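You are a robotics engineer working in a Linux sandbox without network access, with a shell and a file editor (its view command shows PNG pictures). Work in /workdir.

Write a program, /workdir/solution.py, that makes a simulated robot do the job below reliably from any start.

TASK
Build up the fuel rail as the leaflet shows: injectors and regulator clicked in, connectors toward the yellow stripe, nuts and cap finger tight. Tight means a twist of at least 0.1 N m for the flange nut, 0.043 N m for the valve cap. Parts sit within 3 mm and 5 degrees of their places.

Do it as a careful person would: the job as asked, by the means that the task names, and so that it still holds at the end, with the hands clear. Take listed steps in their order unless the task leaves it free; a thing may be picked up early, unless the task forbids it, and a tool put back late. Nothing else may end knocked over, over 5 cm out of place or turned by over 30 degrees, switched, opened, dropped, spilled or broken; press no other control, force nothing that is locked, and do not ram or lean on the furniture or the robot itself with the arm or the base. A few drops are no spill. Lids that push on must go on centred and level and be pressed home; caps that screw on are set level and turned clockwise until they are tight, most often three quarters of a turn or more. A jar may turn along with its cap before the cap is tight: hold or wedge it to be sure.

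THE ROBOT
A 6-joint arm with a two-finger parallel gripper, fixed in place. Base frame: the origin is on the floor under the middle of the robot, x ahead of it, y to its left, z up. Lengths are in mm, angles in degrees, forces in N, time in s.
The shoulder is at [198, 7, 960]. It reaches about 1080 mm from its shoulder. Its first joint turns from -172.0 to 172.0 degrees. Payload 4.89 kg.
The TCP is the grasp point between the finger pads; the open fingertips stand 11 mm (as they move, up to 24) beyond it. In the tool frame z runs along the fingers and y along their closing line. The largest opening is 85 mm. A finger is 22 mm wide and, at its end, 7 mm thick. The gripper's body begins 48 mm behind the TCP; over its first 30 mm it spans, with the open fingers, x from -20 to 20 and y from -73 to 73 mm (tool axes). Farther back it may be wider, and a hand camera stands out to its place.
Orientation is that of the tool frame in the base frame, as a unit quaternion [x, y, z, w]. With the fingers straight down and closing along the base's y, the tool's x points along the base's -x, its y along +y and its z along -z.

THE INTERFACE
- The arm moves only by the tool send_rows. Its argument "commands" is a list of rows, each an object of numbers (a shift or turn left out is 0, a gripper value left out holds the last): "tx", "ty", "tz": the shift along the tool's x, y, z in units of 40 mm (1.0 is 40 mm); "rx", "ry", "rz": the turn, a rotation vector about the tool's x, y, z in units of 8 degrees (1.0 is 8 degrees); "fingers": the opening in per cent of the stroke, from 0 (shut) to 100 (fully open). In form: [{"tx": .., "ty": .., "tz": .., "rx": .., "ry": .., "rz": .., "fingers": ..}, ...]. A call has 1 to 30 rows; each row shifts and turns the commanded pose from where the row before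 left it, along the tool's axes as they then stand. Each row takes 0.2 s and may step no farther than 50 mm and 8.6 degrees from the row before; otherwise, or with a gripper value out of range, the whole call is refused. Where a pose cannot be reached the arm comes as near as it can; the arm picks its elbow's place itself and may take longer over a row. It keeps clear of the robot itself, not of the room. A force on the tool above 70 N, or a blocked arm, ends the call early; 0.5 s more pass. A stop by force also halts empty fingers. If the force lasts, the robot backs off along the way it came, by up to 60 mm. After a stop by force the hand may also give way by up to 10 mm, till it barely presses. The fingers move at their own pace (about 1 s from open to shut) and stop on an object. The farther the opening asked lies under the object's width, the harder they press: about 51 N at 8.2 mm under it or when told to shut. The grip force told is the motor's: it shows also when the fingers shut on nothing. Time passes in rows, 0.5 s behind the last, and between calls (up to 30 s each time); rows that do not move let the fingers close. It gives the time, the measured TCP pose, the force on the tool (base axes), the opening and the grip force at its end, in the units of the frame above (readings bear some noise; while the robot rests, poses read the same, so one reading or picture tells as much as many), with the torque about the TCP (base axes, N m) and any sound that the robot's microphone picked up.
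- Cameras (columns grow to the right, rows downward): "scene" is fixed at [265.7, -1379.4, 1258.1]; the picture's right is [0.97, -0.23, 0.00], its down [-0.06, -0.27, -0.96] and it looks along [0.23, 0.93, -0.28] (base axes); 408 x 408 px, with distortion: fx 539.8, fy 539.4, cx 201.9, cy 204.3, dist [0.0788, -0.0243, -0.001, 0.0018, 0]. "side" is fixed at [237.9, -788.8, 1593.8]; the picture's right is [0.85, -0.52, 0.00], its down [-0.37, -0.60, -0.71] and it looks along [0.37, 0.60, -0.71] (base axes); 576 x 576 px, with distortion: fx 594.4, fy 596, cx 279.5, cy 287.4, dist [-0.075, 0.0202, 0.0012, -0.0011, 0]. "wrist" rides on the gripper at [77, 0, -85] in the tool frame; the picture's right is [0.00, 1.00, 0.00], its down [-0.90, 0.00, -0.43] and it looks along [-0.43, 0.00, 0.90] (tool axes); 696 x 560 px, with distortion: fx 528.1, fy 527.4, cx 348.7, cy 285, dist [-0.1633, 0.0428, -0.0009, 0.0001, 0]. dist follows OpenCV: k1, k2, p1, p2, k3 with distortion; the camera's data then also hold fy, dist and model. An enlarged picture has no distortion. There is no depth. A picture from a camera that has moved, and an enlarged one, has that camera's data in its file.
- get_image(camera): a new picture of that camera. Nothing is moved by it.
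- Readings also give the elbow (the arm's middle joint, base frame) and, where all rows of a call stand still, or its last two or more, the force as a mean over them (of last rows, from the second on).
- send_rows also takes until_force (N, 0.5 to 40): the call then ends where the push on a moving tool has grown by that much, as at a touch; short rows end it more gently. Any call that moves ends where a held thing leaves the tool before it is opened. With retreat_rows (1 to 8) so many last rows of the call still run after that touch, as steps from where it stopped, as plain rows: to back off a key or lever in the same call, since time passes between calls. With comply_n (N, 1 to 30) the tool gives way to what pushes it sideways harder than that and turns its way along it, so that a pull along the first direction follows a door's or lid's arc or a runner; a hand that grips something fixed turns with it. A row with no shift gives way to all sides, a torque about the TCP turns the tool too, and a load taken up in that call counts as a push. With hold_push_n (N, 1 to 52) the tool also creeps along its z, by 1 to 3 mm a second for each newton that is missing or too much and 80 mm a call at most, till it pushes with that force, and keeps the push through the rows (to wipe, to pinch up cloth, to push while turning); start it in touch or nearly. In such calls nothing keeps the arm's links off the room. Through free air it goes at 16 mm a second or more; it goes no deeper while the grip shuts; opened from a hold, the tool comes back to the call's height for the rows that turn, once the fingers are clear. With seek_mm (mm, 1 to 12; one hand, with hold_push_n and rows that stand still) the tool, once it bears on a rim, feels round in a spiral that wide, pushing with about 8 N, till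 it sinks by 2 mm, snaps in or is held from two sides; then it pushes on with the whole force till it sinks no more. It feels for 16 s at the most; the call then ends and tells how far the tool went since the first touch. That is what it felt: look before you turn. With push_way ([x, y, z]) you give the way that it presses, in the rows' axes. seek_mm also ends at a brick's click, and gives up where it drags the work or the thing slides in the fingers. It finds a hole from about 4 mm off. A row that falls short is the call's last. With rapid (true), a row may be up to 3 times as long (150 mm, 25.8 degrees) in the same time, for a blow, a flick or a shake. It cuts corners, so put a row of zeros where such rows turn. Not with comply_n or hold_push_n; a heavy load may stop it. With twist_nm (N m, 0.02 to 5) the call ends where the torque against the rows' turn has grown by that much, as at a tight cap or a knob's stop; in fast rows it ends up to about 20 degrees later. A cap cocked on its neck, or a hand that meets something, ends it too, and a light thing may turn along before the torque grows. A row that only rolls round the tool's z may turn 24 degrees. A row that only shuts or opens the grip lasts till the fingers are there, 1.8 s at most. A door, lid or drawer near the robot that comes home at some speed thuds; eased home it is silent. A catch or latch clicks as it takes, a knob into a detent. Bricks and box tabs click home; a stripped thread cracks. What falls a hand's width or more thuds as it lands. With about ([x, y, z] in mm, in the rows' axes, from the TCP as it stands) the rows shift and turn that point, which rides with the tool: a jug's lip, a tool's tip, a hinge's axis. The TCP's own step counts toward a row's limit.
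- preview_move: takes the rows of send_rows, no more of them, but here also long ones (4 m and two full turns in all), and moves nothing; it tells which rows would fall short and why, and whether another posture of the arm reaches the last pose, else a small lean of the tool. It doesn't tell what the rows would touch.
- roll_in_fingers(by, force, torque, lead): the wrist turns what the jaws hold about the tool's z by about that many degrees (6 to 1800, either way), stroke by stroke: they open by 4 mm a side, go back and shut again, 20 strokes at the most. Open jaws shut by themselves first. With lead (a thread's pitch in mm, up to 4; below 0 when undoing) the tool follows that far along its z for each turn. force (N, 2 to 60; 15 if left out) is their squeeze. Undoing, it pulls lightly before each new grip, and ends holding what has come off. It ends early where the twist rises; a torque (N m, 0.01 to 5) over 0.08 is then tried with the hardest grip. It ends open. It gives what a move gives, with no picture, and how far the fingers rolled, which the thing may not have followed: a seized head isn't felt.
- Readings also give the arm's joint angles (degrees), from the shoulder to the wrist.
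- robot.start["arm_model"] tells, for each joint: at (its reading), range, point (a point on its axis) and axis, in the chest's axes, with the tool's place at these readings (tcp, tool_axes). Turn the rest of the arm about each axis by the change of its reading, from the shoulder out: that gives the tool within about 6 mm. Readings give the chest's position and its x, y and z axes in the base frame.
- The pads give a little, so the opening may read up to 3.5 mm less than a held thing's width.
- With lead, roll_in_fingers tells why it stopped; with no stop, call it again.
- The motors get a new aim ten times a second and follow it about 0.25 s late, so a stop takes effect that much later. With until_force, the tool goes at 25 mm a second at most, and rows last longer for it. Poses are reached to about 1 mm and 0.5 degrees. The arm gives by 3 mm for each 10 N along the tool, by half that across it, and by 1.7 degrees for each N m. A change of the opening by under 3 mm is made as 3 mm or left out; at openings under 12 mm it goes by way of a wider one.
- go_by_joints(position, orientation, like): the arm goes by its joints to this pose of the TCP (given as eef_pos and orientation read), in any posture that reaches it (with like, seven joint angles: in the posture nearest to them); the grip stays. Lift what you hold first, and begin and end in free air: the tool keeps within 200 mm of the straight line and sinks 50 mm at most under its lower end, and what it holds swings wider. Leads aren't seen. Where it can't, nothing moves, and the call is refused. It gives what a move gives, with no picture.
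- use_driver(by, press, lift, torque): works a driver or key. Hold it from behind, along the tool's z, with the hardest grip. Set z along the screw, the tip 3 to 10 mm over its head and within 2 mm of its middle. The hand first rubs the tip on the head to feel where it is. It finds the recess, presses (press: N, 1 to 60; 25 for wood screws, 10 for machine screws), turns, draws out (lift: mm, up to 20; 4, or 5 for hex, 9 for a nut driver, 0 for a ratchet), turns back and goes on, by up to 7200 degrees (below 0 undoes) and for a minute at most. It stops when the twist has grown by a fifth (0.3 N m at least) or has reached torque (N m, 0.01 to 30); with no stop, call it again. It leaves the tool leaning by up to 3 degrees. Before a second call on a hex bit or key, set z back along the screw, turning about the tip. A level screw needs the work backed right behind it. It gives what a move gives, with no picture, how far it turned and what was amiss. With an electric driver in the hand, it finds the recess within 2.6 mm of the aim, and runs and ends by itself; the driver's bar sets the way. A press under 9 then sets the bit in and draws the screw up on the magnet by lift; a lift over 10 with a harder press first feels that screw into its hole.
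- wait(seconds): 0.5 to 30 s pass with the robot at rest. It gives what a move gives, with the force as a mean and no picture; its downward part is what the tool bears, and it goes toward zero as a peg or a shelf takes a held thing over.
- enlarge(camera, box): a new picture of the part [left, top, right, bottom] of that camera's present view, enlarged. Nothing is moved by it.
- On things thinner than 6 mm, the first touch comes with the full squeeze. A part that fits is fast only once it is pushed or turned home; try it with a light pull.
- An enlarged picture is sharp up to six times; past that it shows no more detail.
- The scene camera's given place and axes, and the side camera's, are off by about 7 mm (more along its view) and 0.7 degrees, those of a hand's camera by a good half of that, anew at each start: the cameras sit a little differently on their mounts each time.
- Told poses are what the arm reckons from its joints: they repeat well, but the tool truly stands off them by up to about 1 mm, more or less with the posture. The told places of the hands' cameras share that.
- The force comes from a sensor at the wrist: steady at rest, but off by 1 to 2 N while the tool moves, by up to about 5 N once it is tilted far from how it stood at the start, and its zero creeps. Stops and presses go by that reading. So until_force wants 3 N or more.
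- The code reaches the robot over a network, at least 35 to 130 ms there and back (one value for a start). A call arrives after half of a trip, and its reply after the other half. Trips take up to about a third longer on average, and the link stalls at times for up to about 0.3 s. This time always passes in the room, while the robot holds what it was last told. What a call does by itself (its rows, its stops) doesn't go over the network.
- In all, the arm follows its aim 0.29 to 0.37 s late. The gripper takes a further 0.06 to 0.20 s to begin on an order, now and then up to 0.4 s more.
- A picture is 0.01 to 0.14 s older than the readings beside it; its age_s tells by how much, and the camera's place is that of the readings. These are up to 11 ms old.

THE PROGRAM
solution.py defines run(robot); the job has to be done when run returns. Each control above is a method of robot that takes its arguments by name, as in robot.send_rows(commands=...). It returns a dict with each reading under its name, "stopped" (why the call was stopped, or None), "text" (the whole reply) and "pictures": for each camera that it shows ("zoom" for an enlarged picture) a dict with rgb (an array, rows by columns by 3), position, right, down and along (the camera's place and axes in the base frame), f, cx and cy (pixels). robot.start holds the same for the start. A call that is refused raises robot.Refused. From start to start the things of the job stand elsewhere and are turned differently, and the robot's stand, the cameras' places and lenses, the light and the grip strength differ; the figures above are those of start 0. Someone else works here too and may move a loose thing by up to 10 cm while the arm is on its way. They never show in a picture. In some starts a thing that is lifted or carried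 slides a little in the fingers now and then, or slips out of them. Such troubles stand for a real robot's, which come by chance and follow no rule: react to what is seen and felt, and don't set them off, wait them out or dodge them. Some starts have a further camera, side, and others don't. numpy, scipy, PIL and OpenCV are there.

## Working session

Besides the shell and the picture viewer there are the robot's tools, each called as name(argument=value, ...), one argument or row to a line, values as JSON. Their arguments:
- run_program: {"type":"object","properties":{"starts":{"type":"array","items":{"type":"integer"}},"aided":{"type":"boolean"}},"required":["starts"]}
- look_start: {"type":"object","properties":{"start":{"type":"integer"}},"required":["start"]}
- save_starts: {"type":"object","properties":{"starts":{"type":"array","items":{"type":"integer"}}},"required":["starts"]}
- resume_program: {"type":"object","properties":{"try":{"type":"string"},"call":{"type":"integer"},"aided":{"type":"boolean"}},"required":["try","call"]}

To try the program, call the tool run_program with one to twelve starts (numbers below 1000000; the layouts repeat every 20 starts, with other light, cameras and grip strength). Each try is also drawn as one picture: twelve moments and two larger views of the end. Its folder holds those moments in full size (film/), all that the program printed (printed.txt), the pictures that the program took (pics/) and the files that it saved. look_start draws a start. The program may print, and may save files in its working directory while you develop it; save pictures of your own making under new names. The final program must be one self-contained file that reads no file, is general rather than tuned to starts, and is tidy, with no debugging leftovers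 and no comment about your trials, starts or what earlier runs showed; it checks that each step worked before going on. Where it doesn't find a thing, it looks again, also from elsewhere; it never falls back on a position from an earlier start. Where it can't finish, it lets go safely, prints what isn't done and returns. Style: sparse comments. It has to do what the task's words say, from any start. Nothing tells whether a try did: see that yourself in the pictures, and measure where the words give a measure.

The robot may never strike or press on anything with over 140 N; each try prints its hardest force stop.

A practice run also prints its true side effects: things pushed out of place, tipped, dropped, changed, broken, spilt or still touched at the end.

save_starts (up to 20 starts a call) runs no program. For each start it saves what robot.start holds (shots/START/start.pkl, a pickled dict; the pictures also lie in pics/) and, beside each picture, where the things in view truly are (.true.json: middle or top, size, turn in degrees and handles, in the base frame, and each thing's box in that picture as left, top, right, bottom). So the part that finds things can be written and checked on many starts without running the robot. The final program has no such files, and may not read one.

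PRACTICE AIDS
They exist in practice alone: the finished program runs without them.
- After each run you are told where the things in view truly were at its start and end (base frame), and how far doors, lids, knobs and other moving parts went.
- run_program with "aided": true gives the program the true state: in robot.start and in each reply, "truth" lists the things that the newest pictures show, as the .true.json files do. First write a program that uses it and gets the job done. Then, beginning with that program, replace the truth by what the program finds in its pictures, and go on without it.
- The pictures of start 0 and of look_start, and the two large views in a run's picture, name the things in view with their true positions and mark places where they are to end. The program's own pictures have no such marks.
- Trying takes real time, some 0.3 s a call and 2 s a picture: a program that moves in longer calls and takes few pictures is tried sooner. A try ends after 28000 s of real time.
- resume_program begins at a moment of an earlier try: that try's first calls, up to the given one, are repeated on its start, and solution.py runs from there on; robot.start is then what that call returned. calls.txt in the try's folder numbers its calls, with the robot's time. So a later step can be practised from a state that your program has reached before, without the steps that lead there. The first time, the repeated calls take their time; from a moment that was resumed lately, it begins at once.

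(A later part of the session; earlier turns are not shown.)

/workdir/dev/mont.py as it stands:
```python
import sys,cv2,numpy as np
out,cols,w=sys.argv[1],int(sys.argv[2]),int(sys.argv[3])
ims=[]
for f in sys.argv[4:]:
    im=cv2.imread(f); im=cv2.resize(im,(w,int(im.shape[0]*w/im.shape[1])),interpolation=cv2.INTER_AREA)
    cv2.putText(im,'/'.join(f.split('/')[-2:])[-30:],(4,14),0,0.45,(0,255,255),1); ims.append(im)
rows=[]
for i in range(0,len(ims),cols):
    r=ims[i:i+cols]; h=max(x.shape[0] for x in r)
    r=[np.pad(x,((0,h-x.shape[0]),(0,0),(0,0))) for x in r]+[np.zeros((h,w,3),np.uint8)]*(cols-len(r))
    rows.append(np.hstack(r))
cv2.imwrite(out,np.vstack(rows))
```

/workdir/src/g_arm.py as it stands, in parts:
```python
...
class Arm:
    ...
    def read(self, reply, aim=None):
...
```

View /workdir/runs/024_start35/film.png

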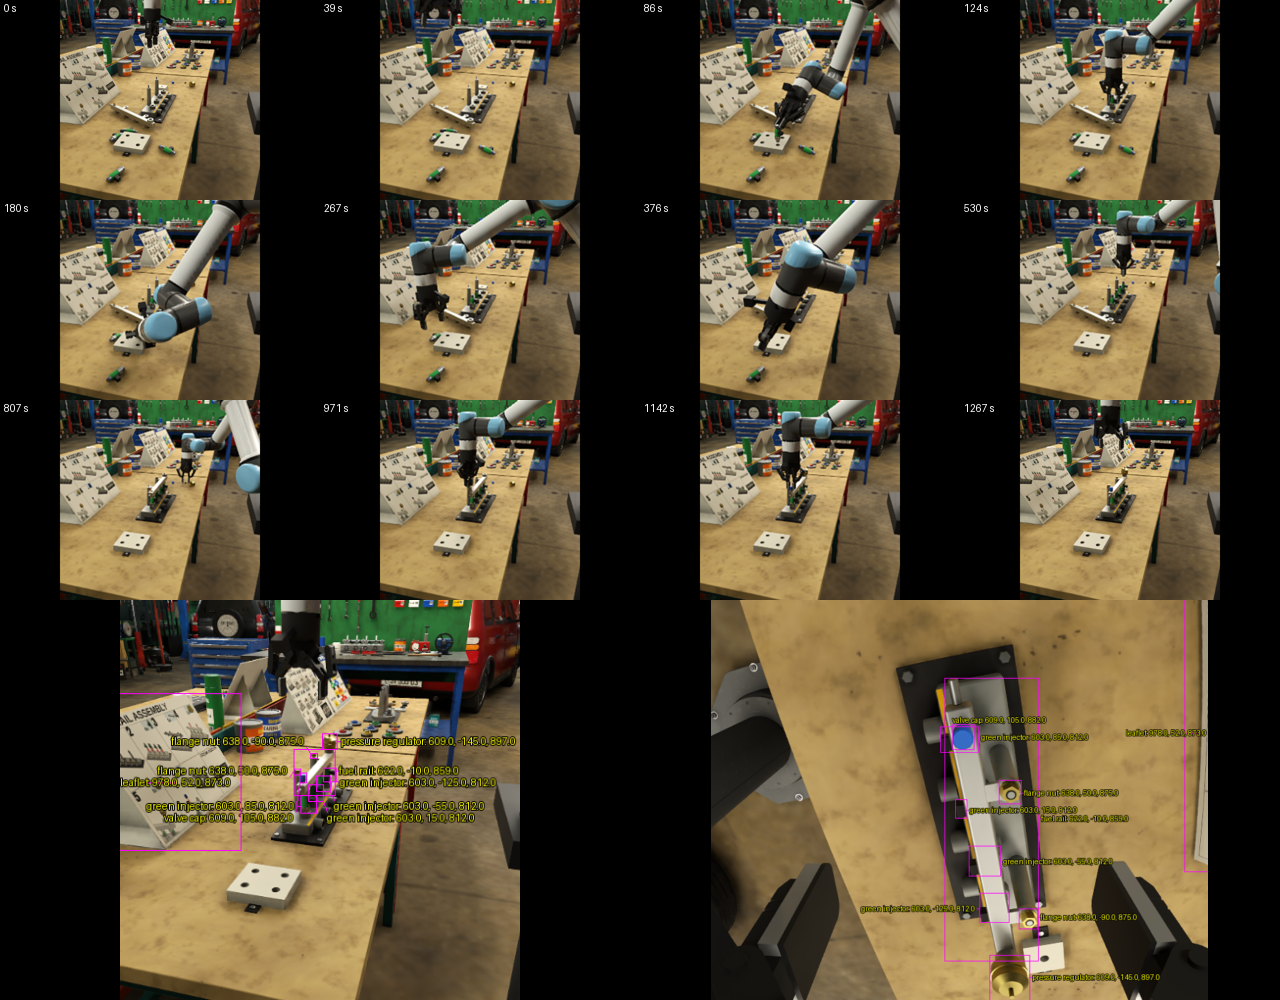

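```bash
cd /workdir && python3 dev/sum.py 024 2>&1 | awk '/== 024_start35/{f=1} /== 024_start/{if($0!~/start35/)f=0} f' | cut -c1-260; cat runs/024_start35/printed.txt | tail -30
```

```text
== 024_start35
survey scan(blo.0 reg.73 cap.93 nut.74 nut.86) scan(rai.53) scan(blo.99 inj.79 inj.77 inj.81 inj.82)
24 inj w14 33/60>bloc hold33(q0.45 [-1  0  1] [ 3  0 -1]) left0.7/0.2
40 inj w33 0/0>mani left0.5/0.2 ver(q0.69 z1.0 r-1) *
68 inj w34 32/60>bloc hold78(q0.56 [ 0 -1  0] [ 6  3 -2]) left0.5/-0.2
88 inj w33 0/0>mani hold97(q0.55 [-1  0  2] [ 1  0 -3]) left0.1/0.8 ver(q0.69 z0.9 r-3) *
116 inj w68 9/9>bench left0.4/-0.7
133 inj w34 32/60>bloc left0.7/-0.2
149 inj w33 0/0>mani left0.5/1.0 ver(q0.77 z1.8 r1) *
177 inj w34 2/2>bench hold189(q0.78 [ 0 -1  1] [-5  0  0]) left0.7/0.2
197 inj w34 32/60>bloc STOP204:stopped in row 8: the held thing left the tool; the commanded pose is  !!Trouble the injector is not in the fingers
205 inj w34 32/60>bloc scan(inj.75) scan(rai.62) left0.5/-0.0
226 inj w33 0/0>mani left0.3/0.8 ver(q0.71 z1.1 r-1) *
253 rai w22 0/0>mani left0.5/3.9 ver(q0.66 z0.8)
273 nut w13 0/0>mani PUSH left1.1/8.0 ver(q0.87 z1.0) rolled 2160
306 nut w13 0/0>mani PUSH left0.5/7.4 ver(q0.8 z0.8) rolled 2162
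338 reg w37 30/60>bloc left0.6/1.4
354 reg w37 0/0>rail left0.8/1.2 ver(q0.63 z0.6) *
382 cap w16 0/0>rail hold392(q0.47 [ 1  0 -4] [0 0 0]) PUSH SEEK left1.2/3.9 ver(q0.77 z-0.1) rolled 1082
Setback: the injector is not in the fingers.
The fuel rail is built up.
robot time 1267.3 calls 416
```

```bash
cd /workdir && cat dev/hook.py dev/x_all.py; sed -n 1,60p dev/sum.py; grep -n "hold\|ver\|loc" runs/024_start35/log.txt | sed -n 1,30p | cut -c1-220
```

```text
# ---------------------------------------------------------------- DEV
import pickle, time, os, base64, traceback
np.set_printoptions(precision=2, suppress=True, linewidth=200)
LOG = [None]
def say(*a):
    print(*a, file=LOG[0], flush=True)
class Spy:
    def __init__(self, robot, n=0):
        self._r = robot; self.start = robot.start; self.Refused = robot.Refused; self.n = n; self.last = robot.start
        self.log = LOG[0] = open('log.txt', 'w'); self.shots = {}
    def __getattr__(self, name):
        f = getattr(self._r, name)
        def call(**k):
            r = f(**k); self.n += 1
            a = {x: (len(y) if x == 'commands' and 'fingers' not in y[0] else [round(y[0]['fingers'] * OPEN / 100, 1)] if x == 'commands' else np.round(y, 2).tolist() if not isinstance(y, str) else y) for x, y in k.items() if x != 'push_way'}
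            if 'eef_pos' in r:
                self.last = r
                extra = [l for l in r['text'].split('\n') if not l.split(':')[0] in ('time_s', 'eef_pos', 'orientation', 'force', 'wrist_torque', 'finger_gap', 'grasp_force', 'joint angles', 'elbow', 'chest position', 'chest axes') and not l.startswith('joints allow')]
                say(self.n, r['time_s'], name.replace('send_rows', 'rows'), *(f'{x}={y}' for x, y in a.items()), '->', r['eef_pos'], 'F', r['force'], 'gap', r['finger_gap'], r['grasp_force'], 'STOP' if r['stopped'] else '', '|', ' '.join(e for e in extra if not e.startswith('mean f')).replace('the force on the tool changed by as much as was asked; the commanded pose now lies on the row\'s line, as far along as the tool got', 'touch'))
            else:
                for p in r.get('pictures', {}).values():
                    self.shots[self.n] = dict({x: y for x, y in p.items() if x != 'rgb'}, eef_pos=self.last['eef_pos'], orientation=self.last['orientation'], gap=self.last['finger_gap'], truth=r.get('truth'))
                    pickle.dump(self.shots, open('shots.pkl', 'wb'))
            return r
        return call
KINDS = {k.name: k for k in (MANIFOLD, LEAFLET, *WANTED)}
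def dump(job):
    T = job.scene.things
    ix = lambda t: None if t is None or t not in T else T.index(t)
    seat = lambda s: s and (ix(s.host), s.place, s.entry, s.final)
    return dict(n=job.robot.n, level=job.scene.level, fences=[vars(f) for f in job.scene.fences], bench=job.bench, offset=job.offset, held=ix(job.held), hold=job.hold, aim=job.arm.aim,
                things=[dict(vars(t), kind=t.kind.name, seat=seat(t.seat), tried=[vars(g) for g in t.tried]) for t in T], kin=vars(job.planner.kinematics),
                lens={k: v for k, v in vars(job.lens).items() if k not in ('rgb', 'tints', 'hand')},
                more={k: v for k, v in vars(job).items() if isinstance(v, (int, float, str, np.ndarray, dict))})
def checkpoint(job):
    pickle.dump(dump(job), open(f'state_{job.robot.n}.pkl', 'wb')); say('## checkpoint', job.robot.n)
def restore(S, robot=None):
    job = Job.__new__(Job); job.robot = robot; job.scene = sc = Scene(); sc.level = S['level']; sc.fences = [Solids(**f) for f in S['fences']]
    sc.things = [Thing(**dict(t, kind=KINDS[t['kind']], seat=None, tried=tuple(Grasp(**g) for g in t.get('tried', ())))) for t in S['things']]
    for t, d in zip(sc.things, S['things']):
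        if d['seat']: t.seat = Seat(sc.things[d['seat'][0]], *d['seat'][1:])
    job.arm = Arm(robot) if robot else Arm.__new__(Arm); job.arm.aim = S['aim']
    if not robot: job.arm.tare = 0; job.arm.pose = S['aim']; job.arm.gap = OPEN
    job.planner = Planner.__new__(Planner); job.planner.scene = sc; job.planner.kinematics = k = Kinematics.__new__(Kinematics); vars(k).update(S['kin']); k.limits = np.array(k.limits, float); k.limits[2] = 18, 154
    job.planner.stand = slab((-120, 120), (-120, 120), (-1000, 60), shift(k.base))
    job.lens = View.__new__(View); vars(job.lens).update(S['lens']); job.eyes = {s: [] for s in STATIONS}; vars(job).update(S['more'])
    job.missed = S['more'].get('missed'); job.bench, job.offset, job.hold = S['bench'], S['offset'], S['hold']; job.held = None if S['held'] is None else sc.things[S['held']]
    return job
def begin(robot):
    if STATE:
        S = pickle.loads(base64.b64decode(STATE)); return restore(S, Spy(robot, S['n']))
    return Job(Spy(robot))
def tell(job):
    M = job.scene.first(MANIFOLD).pose
    for t in job.scene.things:
        say('  ', t.kind.name, t.middle.round(1), 'm', carry(inverse(M), t.middle).round(1), 'tilt %.1f q %.2f' % (angle_between(t.pose[:3, 2], Z), t.quality), 'fitted' * t.fitted)
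def picture(view, items, name):
    im = np.clip(view.rgb[..., ::-1], 0, 255).astype(np.uint8).copy()
    allso = Solids.join([s.solids.at(p) for s, p in items] + [view.hand])
    for s, p in items:
        scale = view.focal[0] / norm(carry(p, s.middle) - view.eye)
        rows = s.edges(carry(inverse(p), view.eye), 7 / scale); P = carry(p, rows[:, :3])
        vis = allso.cast(view.eye, unit(P - view.eye))[0] > np.linalg.norm(P - view.eye, axis=1) - 0.5 - 2 * rows[:, 6]
        for u in view.project(P[vis]):
            if abs(u).max() < 5000: cv2.circle(im, (int(u[0] * 16), int(u[1] * 16)), 20, (255, 0, 255), -1, cv2.LINE_AA, 4)
    cv2.putText(im, name, (5, 25), 0, 0.9, (0, 0, 255), 2); cv2.imwrite(f'o_{name}.jpg', im)
def wrapped(cls, name):
    def deco(g):
        f = getattr(cls, name); setattr(cls, name, lambda self, *a, **k: g(f, self, *a, **k))
    return deco
LAST = {}
@wrapped(Worker, 'look')
def _(f, self, *a):
    LAST['view'] = f(self, *a); return LAST['view']
_refine = refine
def refine(*a):
    r = _refine(*a); LAST['q'] = max(LAST.get('q', 0), r[1]); return r
@wrapped(Worker, 'locate')
def _(f, self, thing):
    old = thing.pose; LAST['q'] = 0; t0 = time.process_time()
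    try: return f(self, thing)
    finally:
        say('  locate', self.robot.n, thing.kind.name, 'q %.2f' % LAST['q'], 'moved', thing.middle - carry(old, thing.kind.shape.middle), difference(old, thing.pose)[3:], 'foot %.1f' % foot(thing.kind, thing.pose), 'tilt %.1f' % angle_between(thing.pose[:3, 2], Z), '%.1fs' % (time.process_time() - t0))
        picture(LAST['view'], [(thing.kind.shape, thing.pose)], f'{self.robot.n:03d}_loc')
@wrapped(Job, 'verify')
def _(f, self, thing):
    LAST['q'] = 0; r = None
    try: r = f(self, thing); return r
    finally:
        say('  verify', self.robot.n, thing.kind.name, 'q %.2f' % LAST['q'], r and difference(thing.pose, turned_like(thing.kind, r.pose, thing.pose)))
        picture(LAST['view'], [(thing.kind.shape, (r or thing).pose)], f'{self.robot.n:03d}_ver')
@wrapped(Job, 'measure_hold')
def _(f, self, *a):
    old = self.hold; LAST['q'] = 0; m = self.held.kind.shape.middle
    try: return f(self, *a)
    finally: report_hold(self, old, m)
def report_hold(self, old, m):
    r = None; say('  hold', self.robot.n, 'q %.2f' % LAST['q'], 'shift', carry(self.hold, m) - carry(old, m), 'foot', self.hold[:3, 3] - old[:3, 3], 'turn', turn_of(self.hold @ inverse(old)))
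    picture(LAST['view'], [(self.held.kind.shape, self.arm.pose @ self.hold)], f'{self.robot.n:03d}_hold'); return r
@wrapped(Job, 'measure_host')
def _(f, self, host, *a):
    old = host.pose; LAST['q'] = 0; r = f(self, host, *a)
    say('  host', self.robot.n, host.kind.name, 'q %.2f' % LAST['q'], difference(old, host.pose), 'z %.2f' % host.pose[2, 3])
    picture(a[0][0], [(host.kind.shape, host.pose), (self.held.kind.shape, self.arm.pose @ self.hold)], f'{self.robot.n:03d}_host'); return r
@wrapped(Job, 'plan')
def _(f, self, thing, *a, **k):
    t0 = time.process_time(); t = f(self, thing, *a, **k)
    if not t: return say('  plan', thing.kind.name, 'NONE', '%.1fs' % (time.process_time() - t0))
    say('  plan', thing.kind.name, 'w', t.grasp.width, 'at', t.grasp.tool[:3, 3], 'leans %.0f %.0f' % (lean_of(thing.pose @ t.grasp.tool), lean_of(t.seat.pose @ t.grasp.tool)), 'open', t.opening, t.release, t.seat.host.kind.name, t.seat.place[:3, 3], '%.1fs' % (time.process_time() - t0)); return t
@wrapped(Job, 'offer')
def _(f, self, seat):
    goal = f(self, seat); say('  above', self.arm.pose[:3, 3] - goal[:3, 3], 'lean %.1f' % lean_of(goal)); return goal
@wrapped(Job, 'insert')
def _(f, self, seat):
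    goal = f(self, seat); say('  left', self.arm.pose[:3, 3] - goal[:3, 3]); return goal
@wrapped(Worker, 'scan')
def _(f, self):
    old = list(self.scene.things); t0 = time.process_time(); f(self); T = self.scene.things
    say('  scan', self.robot.n, 'new', [(t.kind.name, round(t.quality, 2)) for t in T if t not in old], 'gone', [t.kind.name for t in old if t not in T], '%.1fs' % (time.process_time() - t0))
@wrapped(Worker, "survey")
def _(f, self):
    if not STATE: f(self); tell(self)
@wrapped(Job, 'advance')
def _(f, self, kind):
    checkpoint(self)
    try: return f(self, kind)
    except Exception as e:
        say('#!', type(e).__name__, e); raise
_run, _Job = run, Job
def run(robot):
    global Job
    job = begin(robot); Job = lambda r: job
    try: _run(job.robot)
    except Exception: print(traceback.format_exc()); say(traceback.format_exc())
    finally: Job = _Job
    print('robot time', job.robot.last['time_s'], 'calls', job.robot.n)
"""sum.py RUN.. : one short line for each move of a run"""
import sys,re,glob
import numpy as np
def vec(s): return np.array(s.replace(',',' ').split(),float)
for d in [d for a in sys.argv[1:] for d in sorted(glob.glob(f'/workdir/runs/{a}*'),key=lambda p:__import__('os').path.getmtime(p))]:
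    print('==',d.split('/')[-1]); line='survey'; plan=''; rolled=0
    def flush():
        global line,plan,rolled
        print(line.replace('PLAN',plan)+(f' rolled {rolled:.0f}' if rolled else '')); plan=''; rolled=0
    for l in open(d+'/log.txt'):
        w=l.split(); V=[v for v in re.findall(r'\[([-0-9.e+, ]+)\]',l)]
        if not w: continue
        if l.startswith('## checkpoint'): flush(); line=f'{w[2]} PLAN'
        elif l.startswith('#!'): line+=' !!'+' '.join(w[1:])
        elif w[0]=='plan':
            m=re.match(r'\s+plan (.*) w ([\d.]+) at .* leans (\d+) (\d+) open \S+ \S+ (.*) \[',l)
            if m: plan=f'{m[1].split()[-1][:3]} w{float(m[2]):.0f} {m[3]}/{m[4]}>'+('bench' if m[5]=='manifold' and vec(V[-1])[2]<30 else m[5].split()[-1][:4])
            else: line+=' noplan'
        elif w[0]=='locate':
            q=float(w[w.index('q')+1]); e=np.linalg.norm(vec(V[0])); t=np.linalg.norm(vec(V[1]))
            if q<.5 or e>3.5 or t>8: line+=f' loc{w[1]}(q{q} {e:.0f}mm {t:.0f}d)'
        elif w[0]=='hold':
            q=float(w[3]); e=np.linalg.norm(vec(V[0])); t=np.linalg.norm(vec(V[2]))
            if q<.48 or e>2.5 or t>3: line+=f' hold{w[1]}(q{q} {vec(V[0]).round().astype(int)} {vec(V[2]).round().astype(int)})'
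        elif w[0]=='host':
            q=float(w[w.index('q')+1]); e=np.abs(vec(V[0])).max()
            if q<.45 or e>2: line+=f' host{w[1]}(q{q} {e:.1f})'
        elif w[0]=='left': v=vec(V[0]); line+=f' left{np.hypot(*v[:2]):.1f}/{v[2]:.1f}'
        elif w[0]=='verify':
            q=float(w[w.index('q')+1]); v=vec(V[0]) if V else None
            line+=f' ver(q{q}'+(f' z{v[2]:.1f}'+(f' r{v[5]:.0f}' if 'injector' in l else '') if V else ' NO')+')'
        elif w[0]=='scan': line+=' scan('+' '.join(f'{a.split()[-1][:3]}{b[1:]}' for a,b in re.findall(r"\('([a-z ]+)', (?:np.float\d+\()?([\d.]+)",l))+('' if 'gone []' in l else ' -'+l.split('gone ')[1].split(']')[0])+')'
        elif w[0].isdigit():
            if 'seek_mm' in l: line+=' SEEK'
            elif 'hold_push_n=52' in l: line+=' press'
            elif 'hold_push_n=12' in l or 'hold_push_n=6' in l: line+=' PUSH'
            if 'heard' in l: line+=' '+l.split('heard: ')[1].split('stopped')[0].strip().replace('snap','*')
            if 'fingers rolled' in l: rolled+=float(l.split('fingers rolled: ')[1].split()[0])
            if 'STOP' in l and not any(k in l for k in ('touch','torque asked','seek_mm')): line+=f' STOP{w[0]}:'+l.split('|')[1].strip()[:70]
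        elif l.startswith('Traceback'): line+=' CRASH'
    flush()
6:  scan 15 new [('regulator block', np.float64(1.0)), ('regulator', np.float64(0.73)), ('valve cap', np.float64(0.93)), ('flange nut', np.float64(0.74)), ('flange nut', np.float64(0.86))] gone [] 7.1s
10:  scan 24 new [('injector block', np.float64(0.99)), ('injector', np.float64(0.79)), ('injector', np.float64(0.77)), ('injector', np.float64(0.81)), ('injector', np.float64(0.82))] gone [] 16.7s
13:   regulator block [ 660.1 -291.   747.6] m [270.5  49.7   8.9] tilt 0.0 q 1.00 
19:   injector block [611.1 344.1 749.7] m [-364.6    0.5   11. ] tilt 0.0 q 0.99 
26:  plan injector w 13.5 at [-5.96 22.26 66.07] leans 33 60 open 18.5 27.5 injector block [25.  30.   8.8] 0.4s
27:  plan injector w 13.5 at [-5.96 22.26 66.07] leans 33 60 open 18.5 27.5 injector block [25.  30.   8.8] 0.4s
30:  locate 27 injector q 0.76 moved [0.17 0.46 0.  ] [-0.01  0.04 -0.  ] foot 738.7 tilt 92.0 4.9s
31:  plan injector w 13.5 at [-5.96 22.26 66.07] leans 33 60 open 18.5 27.5 injector block [25.  30.   8.8] 0.3s
37:  hold 33 q 0.45 shift [-0.61 -0.12  0.81] foot [-0.51 -0.39  1.13] turn [ 2.76  0.01 -0.93]
38:  host 34 injector block q 0.94 [ 1.5   0.4   0.31 -0.    0.    0.13] z 739.02
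52:  locate 43 injector q 0.67 moved [-0.68 -1.32 -0.29] [-0.   -0.    1.16] foot 747.5 tilt 0.0 0.3s
59:  hold 49 q 0.57 shift [0.12 0.04 0.47] foot [0.26 0.07 0.46] turn [-0.05  0.03 -1.07]
67:55 123.1 rows commands=10 hold_push_n=23.54 -> [603.1, 85.6, 832.5] F [-5.9, -0.1, 22.2] gap 33.5 43.1  | 
72:  verify 60 injector q 0.69 [-0.34  0.03  1.01  0.27  0.06 -0.96]
76:64 136.8 rows commands=14 hold_push_n=40 -> [610.3, 84.6, 869.8] F [-9.2, 0.3, 38.8] gap 0.0 32.8  | heard: snap
83:  plan injector w 34.1 at [ 4.17 19.1  45.24] leans 32 60 open 48.1 48.1 injector block [-25.   30.    8.8] 0.1s
84:  plan injector w 34.1 at [ 4.17 19.1  45.24] leans 32 60 open 48.1 48.1 injector block [-25.   30.    8.8] 0.1s
87:  locate 71 injector q 0.75 moved [-0.41  0.4   0.  ] [-0.    0.01 -0.  ] foot 738.7 tilt 92.0 4.8s
88:  plan injector w 34.1 at [ 4.17 19.1  45.24] leans 32 60 open 48.1 48.1 injector block [-25.   30.    8.8] 0.1s
95:  hold 78 q 0.56 shift [ 0.11 -0.56 -0.4 ] foot [ 1.15 -1.31  1.67] turn [ 5.65  2.83 -1.81]
97:  hold 80 q 0.61 shift [-0.57 -0.15  0.04] foot [-0.6  -0.19 -0.  ] turn [ 0.04 -0.1   0.06]
98:  host 81 injector block q 0.97 [-1.45  0.07  0.21 -0.   -0.   -0.22] z 739.22
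112:  locate 90 injector q 0.66 moved [-0.17  0.96 -0.39] [-0.    0.    1.07] foot 747.6 tilt 0.0 0.2s
120:  hold 97 q 0.55 shift [-0.59 -0.08  2.11] foot [-0.13 -0.56  2.2 ] turn [ 0.79  0.18 -3.07]
128:103 215.9 rows commands=10 hold_push_n=23.7 -> [602.8, 15.0, 833.9] F [-5.1, 1.0, 22.3] gap 33.2 43.0  | 
134:  verify 109 injector q 0.69 [-0.8   0.68  0.86  0.24  0.   -3.05]
138:113 231.2 rows commands=14 hold_push_n=40 -> [610.7, 14.3, 869.9] F [-8.9, 1.4, 38.8] gap 0.0 33.1  | heard: snap
147:  locate 118 injector q 0.82 moved [-0.86  1.    0.  ] [ 0.02 -0.14  0.01] foot 738.7 tilt 92.0 4.7s
151:  locate 121 injector q 0.86 moved [-0.23 -0.38  0.  ] [-0.02  0.15 -0.01] foot 738.7 tilt 92.0 4.9s
158:  hold 127 q 0.84 shift [-0.32 -0.73  0.4 ] foot [-0.31 -0.74  0.86] turn [ 0.47 -1.53 -0.03]
```

```bash
cd /workdir && cat src/f_find.py
```

```text
def refine(shape, pose, views, others, reaches, spread):
    """Fits a shape to its edges in some pictures; gives the pose, and its agreement with them."""
    def posed(x):
        return pose @ shift(shape.middle) @ nudge(x) @ shift(-shape.middle)

    x, spread = np.zeros(6), np.array(spread, float)
    for reach in reaches:
        matches = [match_edges(view, shape, posed(x), others(view), reach) for view in views]
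        weights = np.concatenate([m.weights for m in matches])
        if weights.sum() < 5:
            return pose, 0.0, 0.0
        tolerance = max(reach / 3, 0.12, 0.4 / max(m.scale for m in matches))
        x = least_squares(lambda x: np.concatenate([m.misses(posed(x)) for m in matches]), weights, spread, tolerance, x)
    return posed(x), *agreement(matches, posed(x))


def agreement(matches, pose):
    """The share of the edge points that were found in their places, and their number."""
    good = sum(m.weights[np.abs(m.misses(pose)) < max(0.3, 0.7 / m.scale)].sum() for m in matches)
    sought = max(sum(m.sought for m in matches), 20)
    return good / sought, sought


def overlap(thing, view, screens):
    """How much of its coloured patch the picture and the model of a thing have in common."""
    corners = view.project(thing.solids.corners.reshape(-1, 3))
    pixels = np.stack(np.meshgrid(*np.linspace(corners.min(0), corners.max(0), 50).T), -1).reshape(-1, 2)
    rays = view.rays(pixels)
    depth, stuff = thing.solids.cast(view.eye, rays)
    shown = view.shows(pixels) & (depth < screens.cast(view.eye, rays)[0])
    expected, seen = stuff == thing.kind.mark, sample(view.tints[thing.kind.mark], pixels[None])[0] > 0.5
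    return np.sum(shown & expected & seen) / max(np.sum(shown & (expected | seen)), 1)


def silhouette(thing, view, screens):
    """How much the outline of a thing and the grey patch around it have in common."""
    around = outline(view, thing.solids, 25) & ~outline(view, screens, 1)
    expected, seen = outline(view, thing.solids), view.tints[STEEL] > 0.5
    return np.sum(around & expected & seen) / max(np.sum(around & (expected | seen)), 1)


def outline(view, solids, grow=0.0):
    """The mask of the pixels that the bodies cover, grown by some mm."""
    mask = np.zeros(view.size[::-1], np.uint8)
    for corners, middle in zip(solids.corners, solids.balls[:, :3]):
        corners = np.vstack([corners, (corners + np.roll(corners, 1, 0)) / 2])
        if ((corners - view.eye) @ view.camera[:3, 2]).min() > 10:
            hull = cv2.convexHull(view.project(corners).round().astype(np.int32))
            cv2.fillConvexPoly(mask, hull, 1)
            cv2.polylines(mask, [hull], True, 1, 1 + int(2 * grow * view.focal[0] / norm(middle - view.eye)))
    return mask > 0


class Evidence:
    """For each stuff and pixel of a picture, how much it speaks for that stuff where no known thing accounts for it."""

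    def __init__(self, view, screens, known):
        tints, light = view.tints, -0.9 * view.tints[BLACK]
        dark = np.maximum(ramp(-light, 0.45, 0.85) * tints[STEEL], ramp(-light, 1, 1.4)) * (1 - tints[GREEN]) * (1 - tints[BLUE])
        looks = {**tints, BLACK: dark, STEEL: tints[STEEL] * (1 - dark * 0.7), WHITE: tints[STEEL] * ramp(light, 0, 0.2)}
        maps = np.stack([looks[stuff] - 0.4 for stuff in sorted(looks)])
        for alike in ([STEEL, BLACK, WHITE], [BRASS, YELLOW], [GREEN], [BLUE]):
            taken = outline(view, known.only(np.isin(known.stuff, alike)), 1.5)
            maps[alike] = np.where(taken, np.minimum(maps[alike], -0.01), maps[alike])
        self.view, self.maps = view, np.pad(maps * ~outline(view, screens, 1), ((0, 0), (1, 1), (1, 1)))

    def patches(self, kind, level):
        """The middles of the patches of colour that may belong to this kind."""
        view = self.view
        mask = (self.maps[kind.mark, 1:-1, 1:-1] > 0).astype(np.uint8)
        scale = view.focal[0] / norm(view.on_level(view.size / 2, level) - view.eye)
        kernel = cv2.getStructuringElement(cv2.MORPH_ELLIPSE, (int(2 * scale) * 2 + 1,) * 2)
        mask = cv2.morphologyEx(mask, cv2.MORPH_CLOSE, kernel)
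        if kind.mark == WHITE:
            mask = cv2.morphologyEx(mask, cv2.MORPH_OPEN, kernel, iterations=4)
        _, labels, stats, middles = cv2.connectedComponentsWithStats(mask)
        deep = self.maps[YELLOW, 1:-1, 1:-1] > -0.1 if kind.mark == BRASS else mask
        for count, core, pixel in zip(stats[1:, 4], np.bincount(labels.ravel(), deep.ravel())[1:], middles[1:]):
            size = ((view.on_level(pixel, level) - view.eye) @ view.camera[:3, 2] / view.focal[0]) ** 2
            if kind.area[0] < count * size < kind.area[1] and core * size > kind.area[0] / 3:
                yield pixel

    def likeness(self, shape, axes, origins):
        """For many poses, how well the colours agree, how much of the shape is in sight, and how much could be."""
        skin = probes(shape)
        points = skin[:, :3] @ axes.transpose(0, 2, 1) + origins[:, None]
        facing = np.maximum(((skin[:, 3:6] @ axes.transpose(0, 2, 1)) * unit(self.view.eye - points)).sum(-1), 0)
        pixels = np.clip(self.view.project(points).round().astype(int) + 1, 0, self.view.size + 1)
        votes = self.maps[skin[:, 6].astype(int), pixels[..., 1], pixels[..., 0]]
        return (votes * facing) @ skin[:, 7], ((votes != 0) * facing) @ skin[:, 7], facing @ skin[:, 7]


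@lru_cache(None)
def probes(shape):
    """A few skin points of each stuff, weighted so that small coloured patches count."""
    rows = []
    for stuff in np.unique(shape.skin[:, 6]):
        skin = shape.skin[shape.skin[:, 6] == stuff]
        share = skin[:, 7].sum() / shape.skin[:, 7].sum()
        count = int(30 + share * max(220, skin[:, 7].sum() / 120))
        picked = np.random.default_rng(0).choice(len(skin), count, p=skin[:, 7] / skin[:, 7].sum())
        rows.append(np.c_[skin[picked, :7], np.full(count, skin[:, 7].sum() / count / share ** 0.3)])
    return np.vstack(rows)


def best_poses(kind, evidence, axes, origins, count):
    """The few distinct poses that agree best with the colours, each slid and turned on the bench to agree better."""
    def score(axes, origins):
        return sum(e.likeness(kind.shape, axes, origins)[0] for e in evidence)

    middle, picked = kind.shape.middle, []
    scores = np.concatenate([score(axes[i:i + 300], origins[i:i + 300]) for i in range(0, len(axes), 300)])
    for i in np.argsort(-scores)[:200]:
        pose = frame(axes[i], origins[i])
        if len(picked) < count and all(apart(kind, pose, other)[1] > 50 for other in picked):
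            picked.append(pose)
    for pose in picked:
        for size, (move, turn) in product((1, 0.5, 0.2), ((X, 0), (Y, 0), (0 * X, 12))):
            steps = size * np.array([0, *np.linspace(-1, 1, 12)])[:, None]
            axes = Rotation.from_rotvec(steps * turn * Z, degrees=True).as_matrix() @ pose[:3, :3]
            way = spin(Z, bearing(pose[:3, 0] if pose[2, 2] > 0.99 or kind in (RAIL, LEAFLET) else pose[:3, 2]))[:3, :3] @ move
            origins = carry(pose, middle) + steps * way * 0.3 * kind.shape.radius - axes @ middle
            best = np.argmax(score(axes, origins))
            pose = frame(axes[best], origins[best])
        yield pose


def apart(kind, a, b):
    """How far two poses of a kind lie apart, in mm and degrees, its symmetry aside."""
    distance = norm(carry(a, kind.shape.middle) - carry(b, kind.shape.middle))
    roll = abs(wrap(bearing(a[:3, :3].T @ b[:3, 0]), kind.period)) if kind.period else 0
    return distance, max(angle_between(a[:3, 2], b[:3, 2]), roll)


def foot(kind, pose):
    return carry(pose, kind.shape.points)[:, 2].min()


def attitude(pose):
    """How far a pose is tipped from upright, and rolled about its own axis."""
    return angle_between(pose[:3, 2], Z), 180 - bearing(pose[2])


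def slid(kind, pose, view, level):
    """The pose, moved along the line of sight until the thing's foot is at this level."""
    sight = carry(pose, kind.shape.middle) - view.eye
    return shift(sight * (level - foot(kind, pose)) / sight[2]) @ pose


def turned_like(kind, pose, other):
    """Of the poses in which the thing looks the same, the one nearest to another."""
    roll = bearing(pose[:3, :3].T @ other[:3, 0])
    return pose @ spin(Z, kind.period * round(roll / kind.period) if kind.period else roll)


class Scene:
    """What is known of the bench and the things on it."""

    def __init__(self):
        self.level = BENCH
        self.things = []
        self.fences = []

    def first(self, kind):
        return next((thing for thing in self.things if thing.kind is kind), None)

    def loose(self, kind):
        return [thing for thing in self.things if thing.kind is kind and not thing.fitted]

    def lacks(self, kind):
        return sum(thing.kind is kind for thing in self.things) < NEEDED.get(kind, 1)

    def solids(self, without=None):
        return Solids.join([thing.solids for thing in self.things if thing is not without])

    def top(self):
        return slab((-3000, 3000), (-3000, 3000), (-100, 0), shift(self.level * Z))

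    def hindrances(self, without=None):
        return Solids.join([self.solids(without), *self.fences])

    def obstacles(self, without=None):
        return Solids.join([self.top(), self.hindrances(without)])

    def screens(self, without=None):
        """For a picture, the bodies that may hide a thing in it."""
        solids = self.solids(without)
        return lambda view: Solids.join([solids, view.hand])

    def evidence(self, view, without=None):
        leaflet = [thing.solids for thing in self.things if thing.kind is LEAFLET]
        return Evidence(view, Solids.join([view.hand, *leaflet]), self.solids(without))

    def inland(self, pose):
        """How far inside the edges of the bench's clear part a pose lies."""
        manifold = self.first(MANIFOLD)
        if manifold is None:
            return np.inf
        x, y, _ = carry(inverse(manifold.pose), pose[:3, 3])
        return min(WORK_SIDE - abs(x), y - WORK_FRONT, WORK_BACK - y)

    def on_bench(self, point):
        return self.inland(shift(point)) > -35

    def grounded(self, kind, pose):
        """Where a thing comes to rest that is let go just above the bench."""
        return shift(np.clip(self.level - foot(kind, pose), -12, 0) * Z) @ pose

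    def floors(self, kind, view, pixel):
        """The heights of what a thing seen at this pixel may rest on."""
        if kind is RAIL or not kind.rests:
            return [self.level]
        under = Solids.join([self.top(), *(thing.solids for thing in self.things if thing.fitted or not thing.kind.rests)])
        ray = view.rays(pixel)
        low, high = (max(self.level, view.eye[2] + ray[2] * min(solids.cast(view.eye, ray[None])[0][0], 3000) - 12)
                     for solids in (under.only(under.balls[:, 2] < self.level + 50), under))
        return [low, high] if high > low + 15 else [low]

    def settle(self, kind, pose, views, without=None, rough=3.0, spread=None):
        """The thing at the pose near this one that fits the pictures."""
        reaches, screens = [r for r in (12, 6, 3, 2, 1.3, 0.8) if r <= rough] + [0.5], self.screens(without)
        spread = spread or ((4, 4, 4, 8, 8, 8) if kind.rests else (20, 20, 0.7, 0.01, 0.01, 10))
        thing = Thing(kind, *refine(kind.shape, pose, views, screens, reaches, spread))
        thing.seen_from = norm(thing.middle - views[0].eye)
        if kind in (INJECTOR, RAIL):
            thing.colours = (overlap if kind is INJECTOR else silhouette)(thing, views[0], screens(views[0]))
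        return thing

    def around_bar(self, pose, evidence):
        """For each way in which the rail may rest, its likeliest poses with the bar on the same line in the picture."""
        for flip, roll in product((0, 180), RAIL_ROLLS):
            start = shift(carry(pose, BAR_Z * Z)) @ spin(Z, bearing(pose[:3, 0]) + flip) @ spin(X, roll) @ shift(-BAR_Z * Z)
            origins = carry(slid(RAIL, start, evidence.view, self.level), np.outer(range(-180, 181, 4), X))
            scores = evidence.likeness(RAIL.shape, start[None, :3, :3], origins)[0]
            peaks = np.flatnonzero(scores == maximum_filter1d(scores, 11))
            yield from (frame(start[:3, :3], origins[i]) for i in peaks[np.argsort(-scores[peaks])[:3]])

    def polish(self, thing, evidence, without=None):
        """The best fit among those that start turned from this one."""
        kind, view = thing.kind, evidence.view
        for _ in range(3):
            starts = self.around_bar(thing.pose, evidence) if kind is RAIL else thing.pose @ kind.variants
            best = max((self.settle(kind, pose, [view], without, kind.rough) for pose in starts), key=lambda t: t.merit)
            if best.merit < 1.1 * thing.merit:
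                return max(best, thing, key=lambda t: t.merit)
            thing = best
        return thing

    def rest(self, thing, view):
        """Makes good what a single picture leaves open: the thing's distance, and a slight tilt or roll."""
        kind, (tilt, roll) = thing.kind, attitude(thing.pose)
        axes, low = thing.pose, foot(kind, thing.pose) < self.level + 3
        if min(tilt, 180 - tilt) < (8 if kind is RAIL else 5):
            axes = pointing(Z if tilt < 90 else -Z, thing.pose[:3, 0])
        for rest in kind.rests:
            off = wrap(rest[1] - roll, kind.period) if kind.period else 0
            if low and rest[0] % 180 and abs(tilt - rest[0]) < 3 and abs(off) < 10:
                axes = spin(Z, bearing(thing.pose[:3, 2])) @ spin(Y, rest[0]) @ spin(Z, roll + off)
        thing.pose = frame(axes[:3, :3], thing.middle) @ shift(-kind.shape.middle)
        if low:
            thing.pose = slid(kind, thing.pose, view, self.level)
        return thing

    def guesses(self, kind, evidence, pixel):
        """For each way in which it may rest, the likeliest poses of a thing seen at this pixel."""
        view = evidence.view
        ray = view.rays(pixel)
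        offsets, corners = np.array(list(product(*kind.leeway, [0]))), kind.shape.solids.corners.reshape(-1, 3)
        for floor, axes in product(self.floors(kind, view, pixel), kind.turns):
            anchors = axes @ np.array(kind.anchor, float)
            heights = floor + anchors[:, 2] - (axes[:, 2] @ corners.T).min(1)
            origins = view.eye + np.outer((heights - view.eye[2]) / ray[2], ray) - anchors
            origins = (origins[:, None] + offsets @ axes.transpose(0, 2, 1)).reshape(-1, 3)
            yield from best_poses(kind, [evidence], np.repeat(axes, len(offsets), 0), origins, 2)

    def spot(self, kind, view, without=None, near=None, within=130.0):
        """The things of this kind that a picture shows, besides the known ones, the clearest first."""
        evidence, found = self.evidence(view, without), []
        for pixel in evidence.patches(kind, self.level + 15):
            point = view.on_level(pixel, self.level + 15)
            if self.on_bench(point) and (near is None or norm((point - near)[:2]) < within):
                thing = max((self.settle(kind, pose, [view], without, kind.rough)
                             for pose in self.guesses(kind, evidence, pixel)), key=lambda t: t.merit)
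                if kind.rests:
                    thing = self.polish(thing, evidence, without)
                votes, seen, whole = np.ravel(evidence.likeness(kind.shape, thing.pose[None, :3, :3], thing.pose[None, :3, 3]))
                thing.quality *= ramp(votes / max(seen, 1), -0.1, 0.15) * ramp(seen / whole, 0.3, 0.7)
                if kind is RAIL:
                    thing.quality *= ramp(thing.colours, 0.45, 0.65)
                found.append(thing)
        return sorted(found, key=lambda thing: -thing.quality)

    def gone(self, thing, view):
        """Whether a picture shows that a loose thing is not where it was."""
        if thing.fitted or not thing.kind.rests:
            return False
        evidence = self.evidence(view, thing)
        votes, seen, whole = np.ravel(evidence.likeness(thing.kind.shape, thing.pose[None, :3, :3], thing.pose[None, :3, 3]))
        hidden = self.solids(thing).cast(view.eye, unit(thing.middle - view.eye)[None])[0][0] < norm(thing.middle - view.eye)
        return seen > 0.7 * whole and votes < -0.25 * seen and not hidden

    def find_leaflet(self, views):
        manifold = self.first(MANIFOLD).pose
        evidence = [self.evidence(view) for view in views]
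        poses = np.array([manifold @ shift([x, y, 0]) @ spin(Z, yaw) for x, y, yaw in
                          product(range(-240, 241, 40), range(140, 321, 20), range(-24, 25, 8))])
        pose = next(best_poses(LEAFLET, evidence, poses[:, :3, :3], poses[:, :3, 3], 1))
        return self.settle(LEAFLET, pose, views, rough=12)


def slab(xs, ys, zs, place):
    s = Shape(1000)
    s.box(xs, ys, zs, NOTHING, place)
    return s.bodies[0]


def calibrate(views, pose):
    """The manifold's pose and the camera's offset from its told place, from the manifold and the finger pads."""
    outlines, pads, nothing = manifold_shape(fine=False), pads_shape(views[0].gap), Solids.join([])
    x, spread = np.zeros(12), np.array([5, 5, 5, 0.6, 0.6, 0.6, 30, 30, 30, 0.01, 0.01, 10])
    for reach in (12, 8, 5, 3, 2, 1.2, 0.7, 0.5):
        for view in views:
            view.camera = view.told @ nudge(x[:6])
        shape = MANIFOLD.shape if reach < 2.5 else outlines
        matches = [match_edges(view, shape, pose @ nudge(x[6:]), view.hand, reach) for view in views]
        fingers = [match_edges(view, pads, view.tool, nothing, min(reach, 5)) for view in views]

        def misses(x):
            offset, manifold = nudge(x[:6]), pose @ nudge(x[6:])
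            return np.concatenate([m.misses(manifold, m.view.told @ offset) for m in matches]
                                  + [m.misses(m.view.tool, m.view.told @ offset) for m in fingers])

        weights = np.concatenate([m.weights for m in matches] + [6 * m.weights for m in fingers])
        x = least_squares(misses, weights, spread, max(0.2, reach / 3), x)
    for view in views:
        view.camera = view.told @ nudge(x[:6])
    return Thing(MANIFOLD, pose @ nudge(x[6:]), *agreement(matches, pose @ nudge(x[6:]))), nudge(x[:6])
```

```bash
cd /workdir && cat > dev/t_roll.py <<'E'
import re,glob,numpy as np
def vec(s): return np.array(s.replace(',',' ').split(),float)
rows=[]
for d in sorted(glob.glob('runs/02[1-9]*')):
    try: L=open(d+'/log.txt').read().split('\n')
    except: continue
    cur=None
    for l in L:
        w=l.split(); V=re.findall(r'\[([-0-9.e+, ]+)\]',l)
        if not w: continue
        if l.startswith('## check'): cur=dict(h=0,d=d,n=w[2],loc=0,w=0)
        elif w[0]=='plan' and len(w)>4 and w[1]=='injector': cur['w']=float(w[3])
        elif w[0]=='locate' and 'injector' in l: cur['loc']+=vec(V[1])[2]
        elif w[0]=='hold': cur['h']+=vec(V[2])[2]; cur['q']=float(w[3]); cur['t']=vec(V[2]); cur['s']=vec(V[0])
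        elif w[0]=='verify' and 'injector' in l and V: rows.append((cur,vec(V[0])[5]))
h=np.array([c['h'] for c,v in rows]); v=np.array([v for c,v in rows]); loc=np.array([c['loc'] for c,v in rows]); w=np.array([c['w'] for c,v in rows])
print(len(h),'hold',h.mean(),h.std(),'ver',v.mean(),v.std(),'corr',np.corrcoef(h,v)[0,1],np.polyfit(h,v,1))
print('widths',np.unique(w,return_counts=True))
print(np.histogram(v,np.arange(-5,5.1,.5)))
for c,x in sorted(rows,key=lambda r:-abs(r[1]))[:15]: print(c['d'],c['n'],c['w'],'loc %.1f'%c['loc'],'hold',c['t'],c['s'],c['q'],'ver',x)
E
python3 dev/t_roll.py; tail -5 runs/024_start35/calls.txt; ls runs/024_start35/pics | head -5; ls runs/024_start35/pics | wc -l
```

```text
179 hold -0.044245810055865954 1.225258775960832 ver 0.15715083798882679 0.8857772741962496 corr 0.8076057157683217 [0.58384302 0.18298345]
widths (array([13.5, 33.4]), array([  5, 174]))
(array([ 0,  0,  0,  1,  0,  1,  1,  9, 44, 25,  9, 57, 30,  1,  1,  0,  0,
        0,  0,  0]), array([-5. , -4.5, -4. , -3.5, -3. , -2.5, -2. , -1.5, -1. , -0.5,  0. ,
        0.5,  1. ,  1.5,  2. ,  2.5,  3. ,  3.5,  4. ,  4.5,  5. ]))
runs/024_start35 88 33.4 loc 1.1 hold [ 0.79  0.18 -3.07] [-0.59 -0.08  2.11] 0.55 ver -3.05
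runs/022_start20 216 33.4 loc 3.3 hold [-0.34 -0.12  0.16] [ 0.14 -0.08 -0.17] 0.63 ver 2.22
runs/021_start12 44 33.4 loc 2.9 hold [-0.03  0.49 -0.73] [-1.7  -0.44  0.73] 0.57 ver -2.12
runs/021_start12 213 33.4 loc 1.7 hold [ 0.63  0.29 -2.34] [-0.14  0.45  2.45] 0.55 ver -1.66
runs/021_start16 145 33.4 loc -5.3 hold [-0.75  0.38  2.  ] [ 0.25 -0.13  3.04] 0.67 ver 1.63
runs/021_start13 194 33.4 loc 4.6 hold [0.01 0.09 1.83] [-0.05  0.15  0.06] 0.62 ver 1.48
runs/021_start15 166 33.4 loc 1.3 hold [ 0.55  0.86 -2.19] [-0.29 -0.08  1.71] 0.64 ver -1.45
runs/022_start29 123 33.4 loc 4.3 hold [-0.14  0.21  1.32] [0.2  0.54 0.28] 0.68 ver 1.42
runs/022_start29 169 33.4 loc 4.3 hold [ 0.   -0.04  1.38] [-0.01 -0.12  0.01] 0.65 ver 1.42
runs/024_start21 125 33.4 loc 2.8 hold [0.11 0.05 1.34] [ 0.09 -0.2  -0.07] 0.63 ver 1.34
runs/022_start25 122 33.4 loc 3.9 hold [-0.05  0.16  1.7 ] [ 0.21 -0.01  0.38] 0.65 ver 1.33
runs/023_start25 83 33.4 loc 4.0 hold [-0.08  0.06  1.51] [-0.15  0.51  0.68] 0.65 ver 1.27
runs/023_start9 133 33.4 loc 4.7 hold [0.03 0.03 1.02] [-0.05  0.49  0.2 ] 0.62 ver 1.23
runs/024_start21 90 33.4 loc 3.1 hold [ 0.03 -0.01 -0.68] [-1.02 -0.07 -0.01] 0.63 ver 1.22
runs/022_start17 83 33.4 loc 2.3 hold [-0.1   0.   -0.32] [-0.39 -0.37  0.07] 0.66 ver 1.21
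412 1261.9 s send_rows
413 1263.7 s send_rows
414 1263.8 s enlarge
415 1265.5 s send_rows
416 1267.3 s send_rows
000_scene.json
000_scene.png
000_side.json
000_side.png
000_wrist.json
168
```

```bash
cd /workdir && python3 dev/mont.py /tmp/m.jpg 3 600 runs/024_start35/o_097_hold.jpg runs/024_start35/o_049_hold.jpg runs/024_start35/o_109_ver.jpg; sed -n 108,140p runs/024_start35/log.txt | cut -c1-200; grep -n "def least_squares" -A18 src/*.py
```

```text
## checkpoint 88
  plan injector w 33.4 at [ 7.2  -0.   53.94] leans 0 0 open 47.4 47.4 manifold [-35.    0.   38.8] 0.3s
  plan injector w 33.4 at [ 7.2  -0.   53.94] leans 0 0 open 47.4 47.4 manifold [-35.    0.   38.8] 0.3s
89 189.2 rows commands=13 -> [586.5, 322.9, 871.2] F [0.1, -0.1, 0.6] gap 48.0 0.2  | 
  locate 90 injector q 0.66 moved [-0.17  0.96 -0.39] [-0.    0.    1.07] foot 747.6 tilt 0.0 0.2s
  plan injector w 33.4 at [ 7.2  -0.   53.94] leans 0 0 open 47.4 47.4 manifold [-35.    0.   38.8] 0.2s
91 191.2 rows commands=3 -> [586.2, 324.2, 850.8] F [0.2, -0.5, 0.9] gap 48.0 0.0  | 
92 194.3 rows commands=4 until_force=8 -> [586.3, 323.8, 800.7] F [0.5, -0.4, 0.4] gap 48.0 0.1  | 
93 195.8 rows commands=[0.0] -> [586.3, 323.9, 800.9] F [0.2, -0.2, 0.9] gap 33.2 42.7  | 
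94 197.4 rows commands=4 -> [586.1, 324.1, 854.0] F [0.4, -0.3, -0.6] gap 33.2 42.7  | 
95 204.5 rows commands=30 -> [606.6, 44.7, 984.6] F [0.6, 0.0, -0.2] gap 33.2 42.9  | 
96 206.3 rows commands=5 -> [603.3, 13.8, 858.7] F [0.1, -0.3, 0.1] gap 33.2 42.3  | 
  hold 97 q 0.55 shift [-0.59 -0.08  2.11] foot [-0.13 -0.56  2.2 ] turn [ 0.79  0.18 -3.07]
  host 98 manifold q 0.81 [-0.17 -0.25 -0.06  0.   -0.   -0.  ] z 739.28
99 208.3 rows commands=2 -> [602.6, 15.0, 856.6] F [0.1, -0.4, 0.3] gap 33.2 43.4  | 
100 209.8 rows commands=3 -> [602.9, 15.0, 849.6] F [0.4, -0.2, 0.4] gap 33.2 43.1  | 
  above [ 0.08 -0.11 16.15] lean 0.7
101 211.5 rows commands=2 until_force=8 -> [602.9, 15.0, 834.2] F [0.4, -0.2, 1.0] gap 33.2 42.8 STOP | stopped in row 2: touch
102 213.2 wait seconds=1.0 -> [602.9, 15.0, 834.2] F [0.1, -0.1, 0.9] gap 33.2 43.1  | 
  left [ 0.08 -0.11  0.75]
103 215.9 rows commands=10 hold_push_n=23.7 -> [602.8, 15.0, 833.9] F [-5.1, 1.0, 22.3] gap 33.2 43.0  | 
104 217.1 rows commands=2 -> [602.9, 15.0, 834.1] F [-1.6, -0.2, 8.1] gap 33.2 42.6  | 
105 218.3 rows commands=2 -> [602.9, 15.0, 834.2] F [-0.5, -0.4, 3.5] gap 33.2 42.8  | 
106 219.5 rows commands=2 -> [602.8, 15.0, 834.2] F [0.3, -0.3, 0.7] gap 33.2 42.7  | 
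107 220.9 rows commands=[47.4] -> [602.8, 15.0, 834.2] F [0.3, -0.2, 0.4] gap 48.0 0.0  | 
108 222.7 rows commands=5 -> [602.0, 14.8, 904.5] F [0.7, -0.5, -0.1] gap 48.0 0.1  | 
  verify 109 injector q 0.69 [-0.8   0.68  0.86  0.24  0.   -3.05]
110 224.8 rows commands=[0.0] -> [602.1, 14.8, 904.4] F [0.4, -0.6, 0.1] gap 0.0 34.8  | 
111 226.0 rows commands=2 -> [609.8, 14.7, 884.9] F [0.5, -0.4, 0.6] gap 0.0 34.7  | 
112 227.7 rows commands=2 until_force=8 -> [610.1, 14.5, 871.1] F [0.0, -0.2, 1.5] gap 0.0 34.9 STOP | stopped in row 2: touch
113 231.2 rows commands=14 hold_push_n=40 -> [610.7, 14.3, 869.9] F [-8.9, 1.4, 38.8] gap 0.0 33.1  | heard: snap
114 232.4 rows commands=2 -> [610.7, 14.3, 870.0] F [-2.8, 0.1, 12.4] gap 0.0 34.9  | 
115 233.6 rows commands=2 -> [610.5, 14.4, 870.0] F [-1.3, 0.0, 3.4] gap 0.0 33.0  | 
src/e_vision.py:150:def least_squares(misses, weights, spread, tolerance, start):
src/e_vision.py-151-    """Robust Gauss-Newton for parameters that are expected near zero, within their spread."""
src/e_vision.py-152-    x = start.copy()
src/e_vision.py-153-    for _ in range(4):
src/e_vision.py-154-        r = misses(x)
src/e_vision.py-155-        jacobian = np.column_stack([(misses(x + 1e-3 * e) - r) / 1e-3 for e in np.eye(len(x))])
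src/e_vision.py-156-        w = weights / (1 + (r / tolerance) ** 2) ** 2 / (3 * tolerance) ** 2
src/e_vision.py-157-        x -= np.linalg.solve(jacobian.T @ (w[:, None] * jacobian) + np.diag(1 / spread ** 2),
src/e_vision.py-158-                             jacobian.T @ (w * r) + x / spread ** 2)
src/e_vision.py-159-    return x
src/e_vision.py-160-
src/e_vision.py-161-
```

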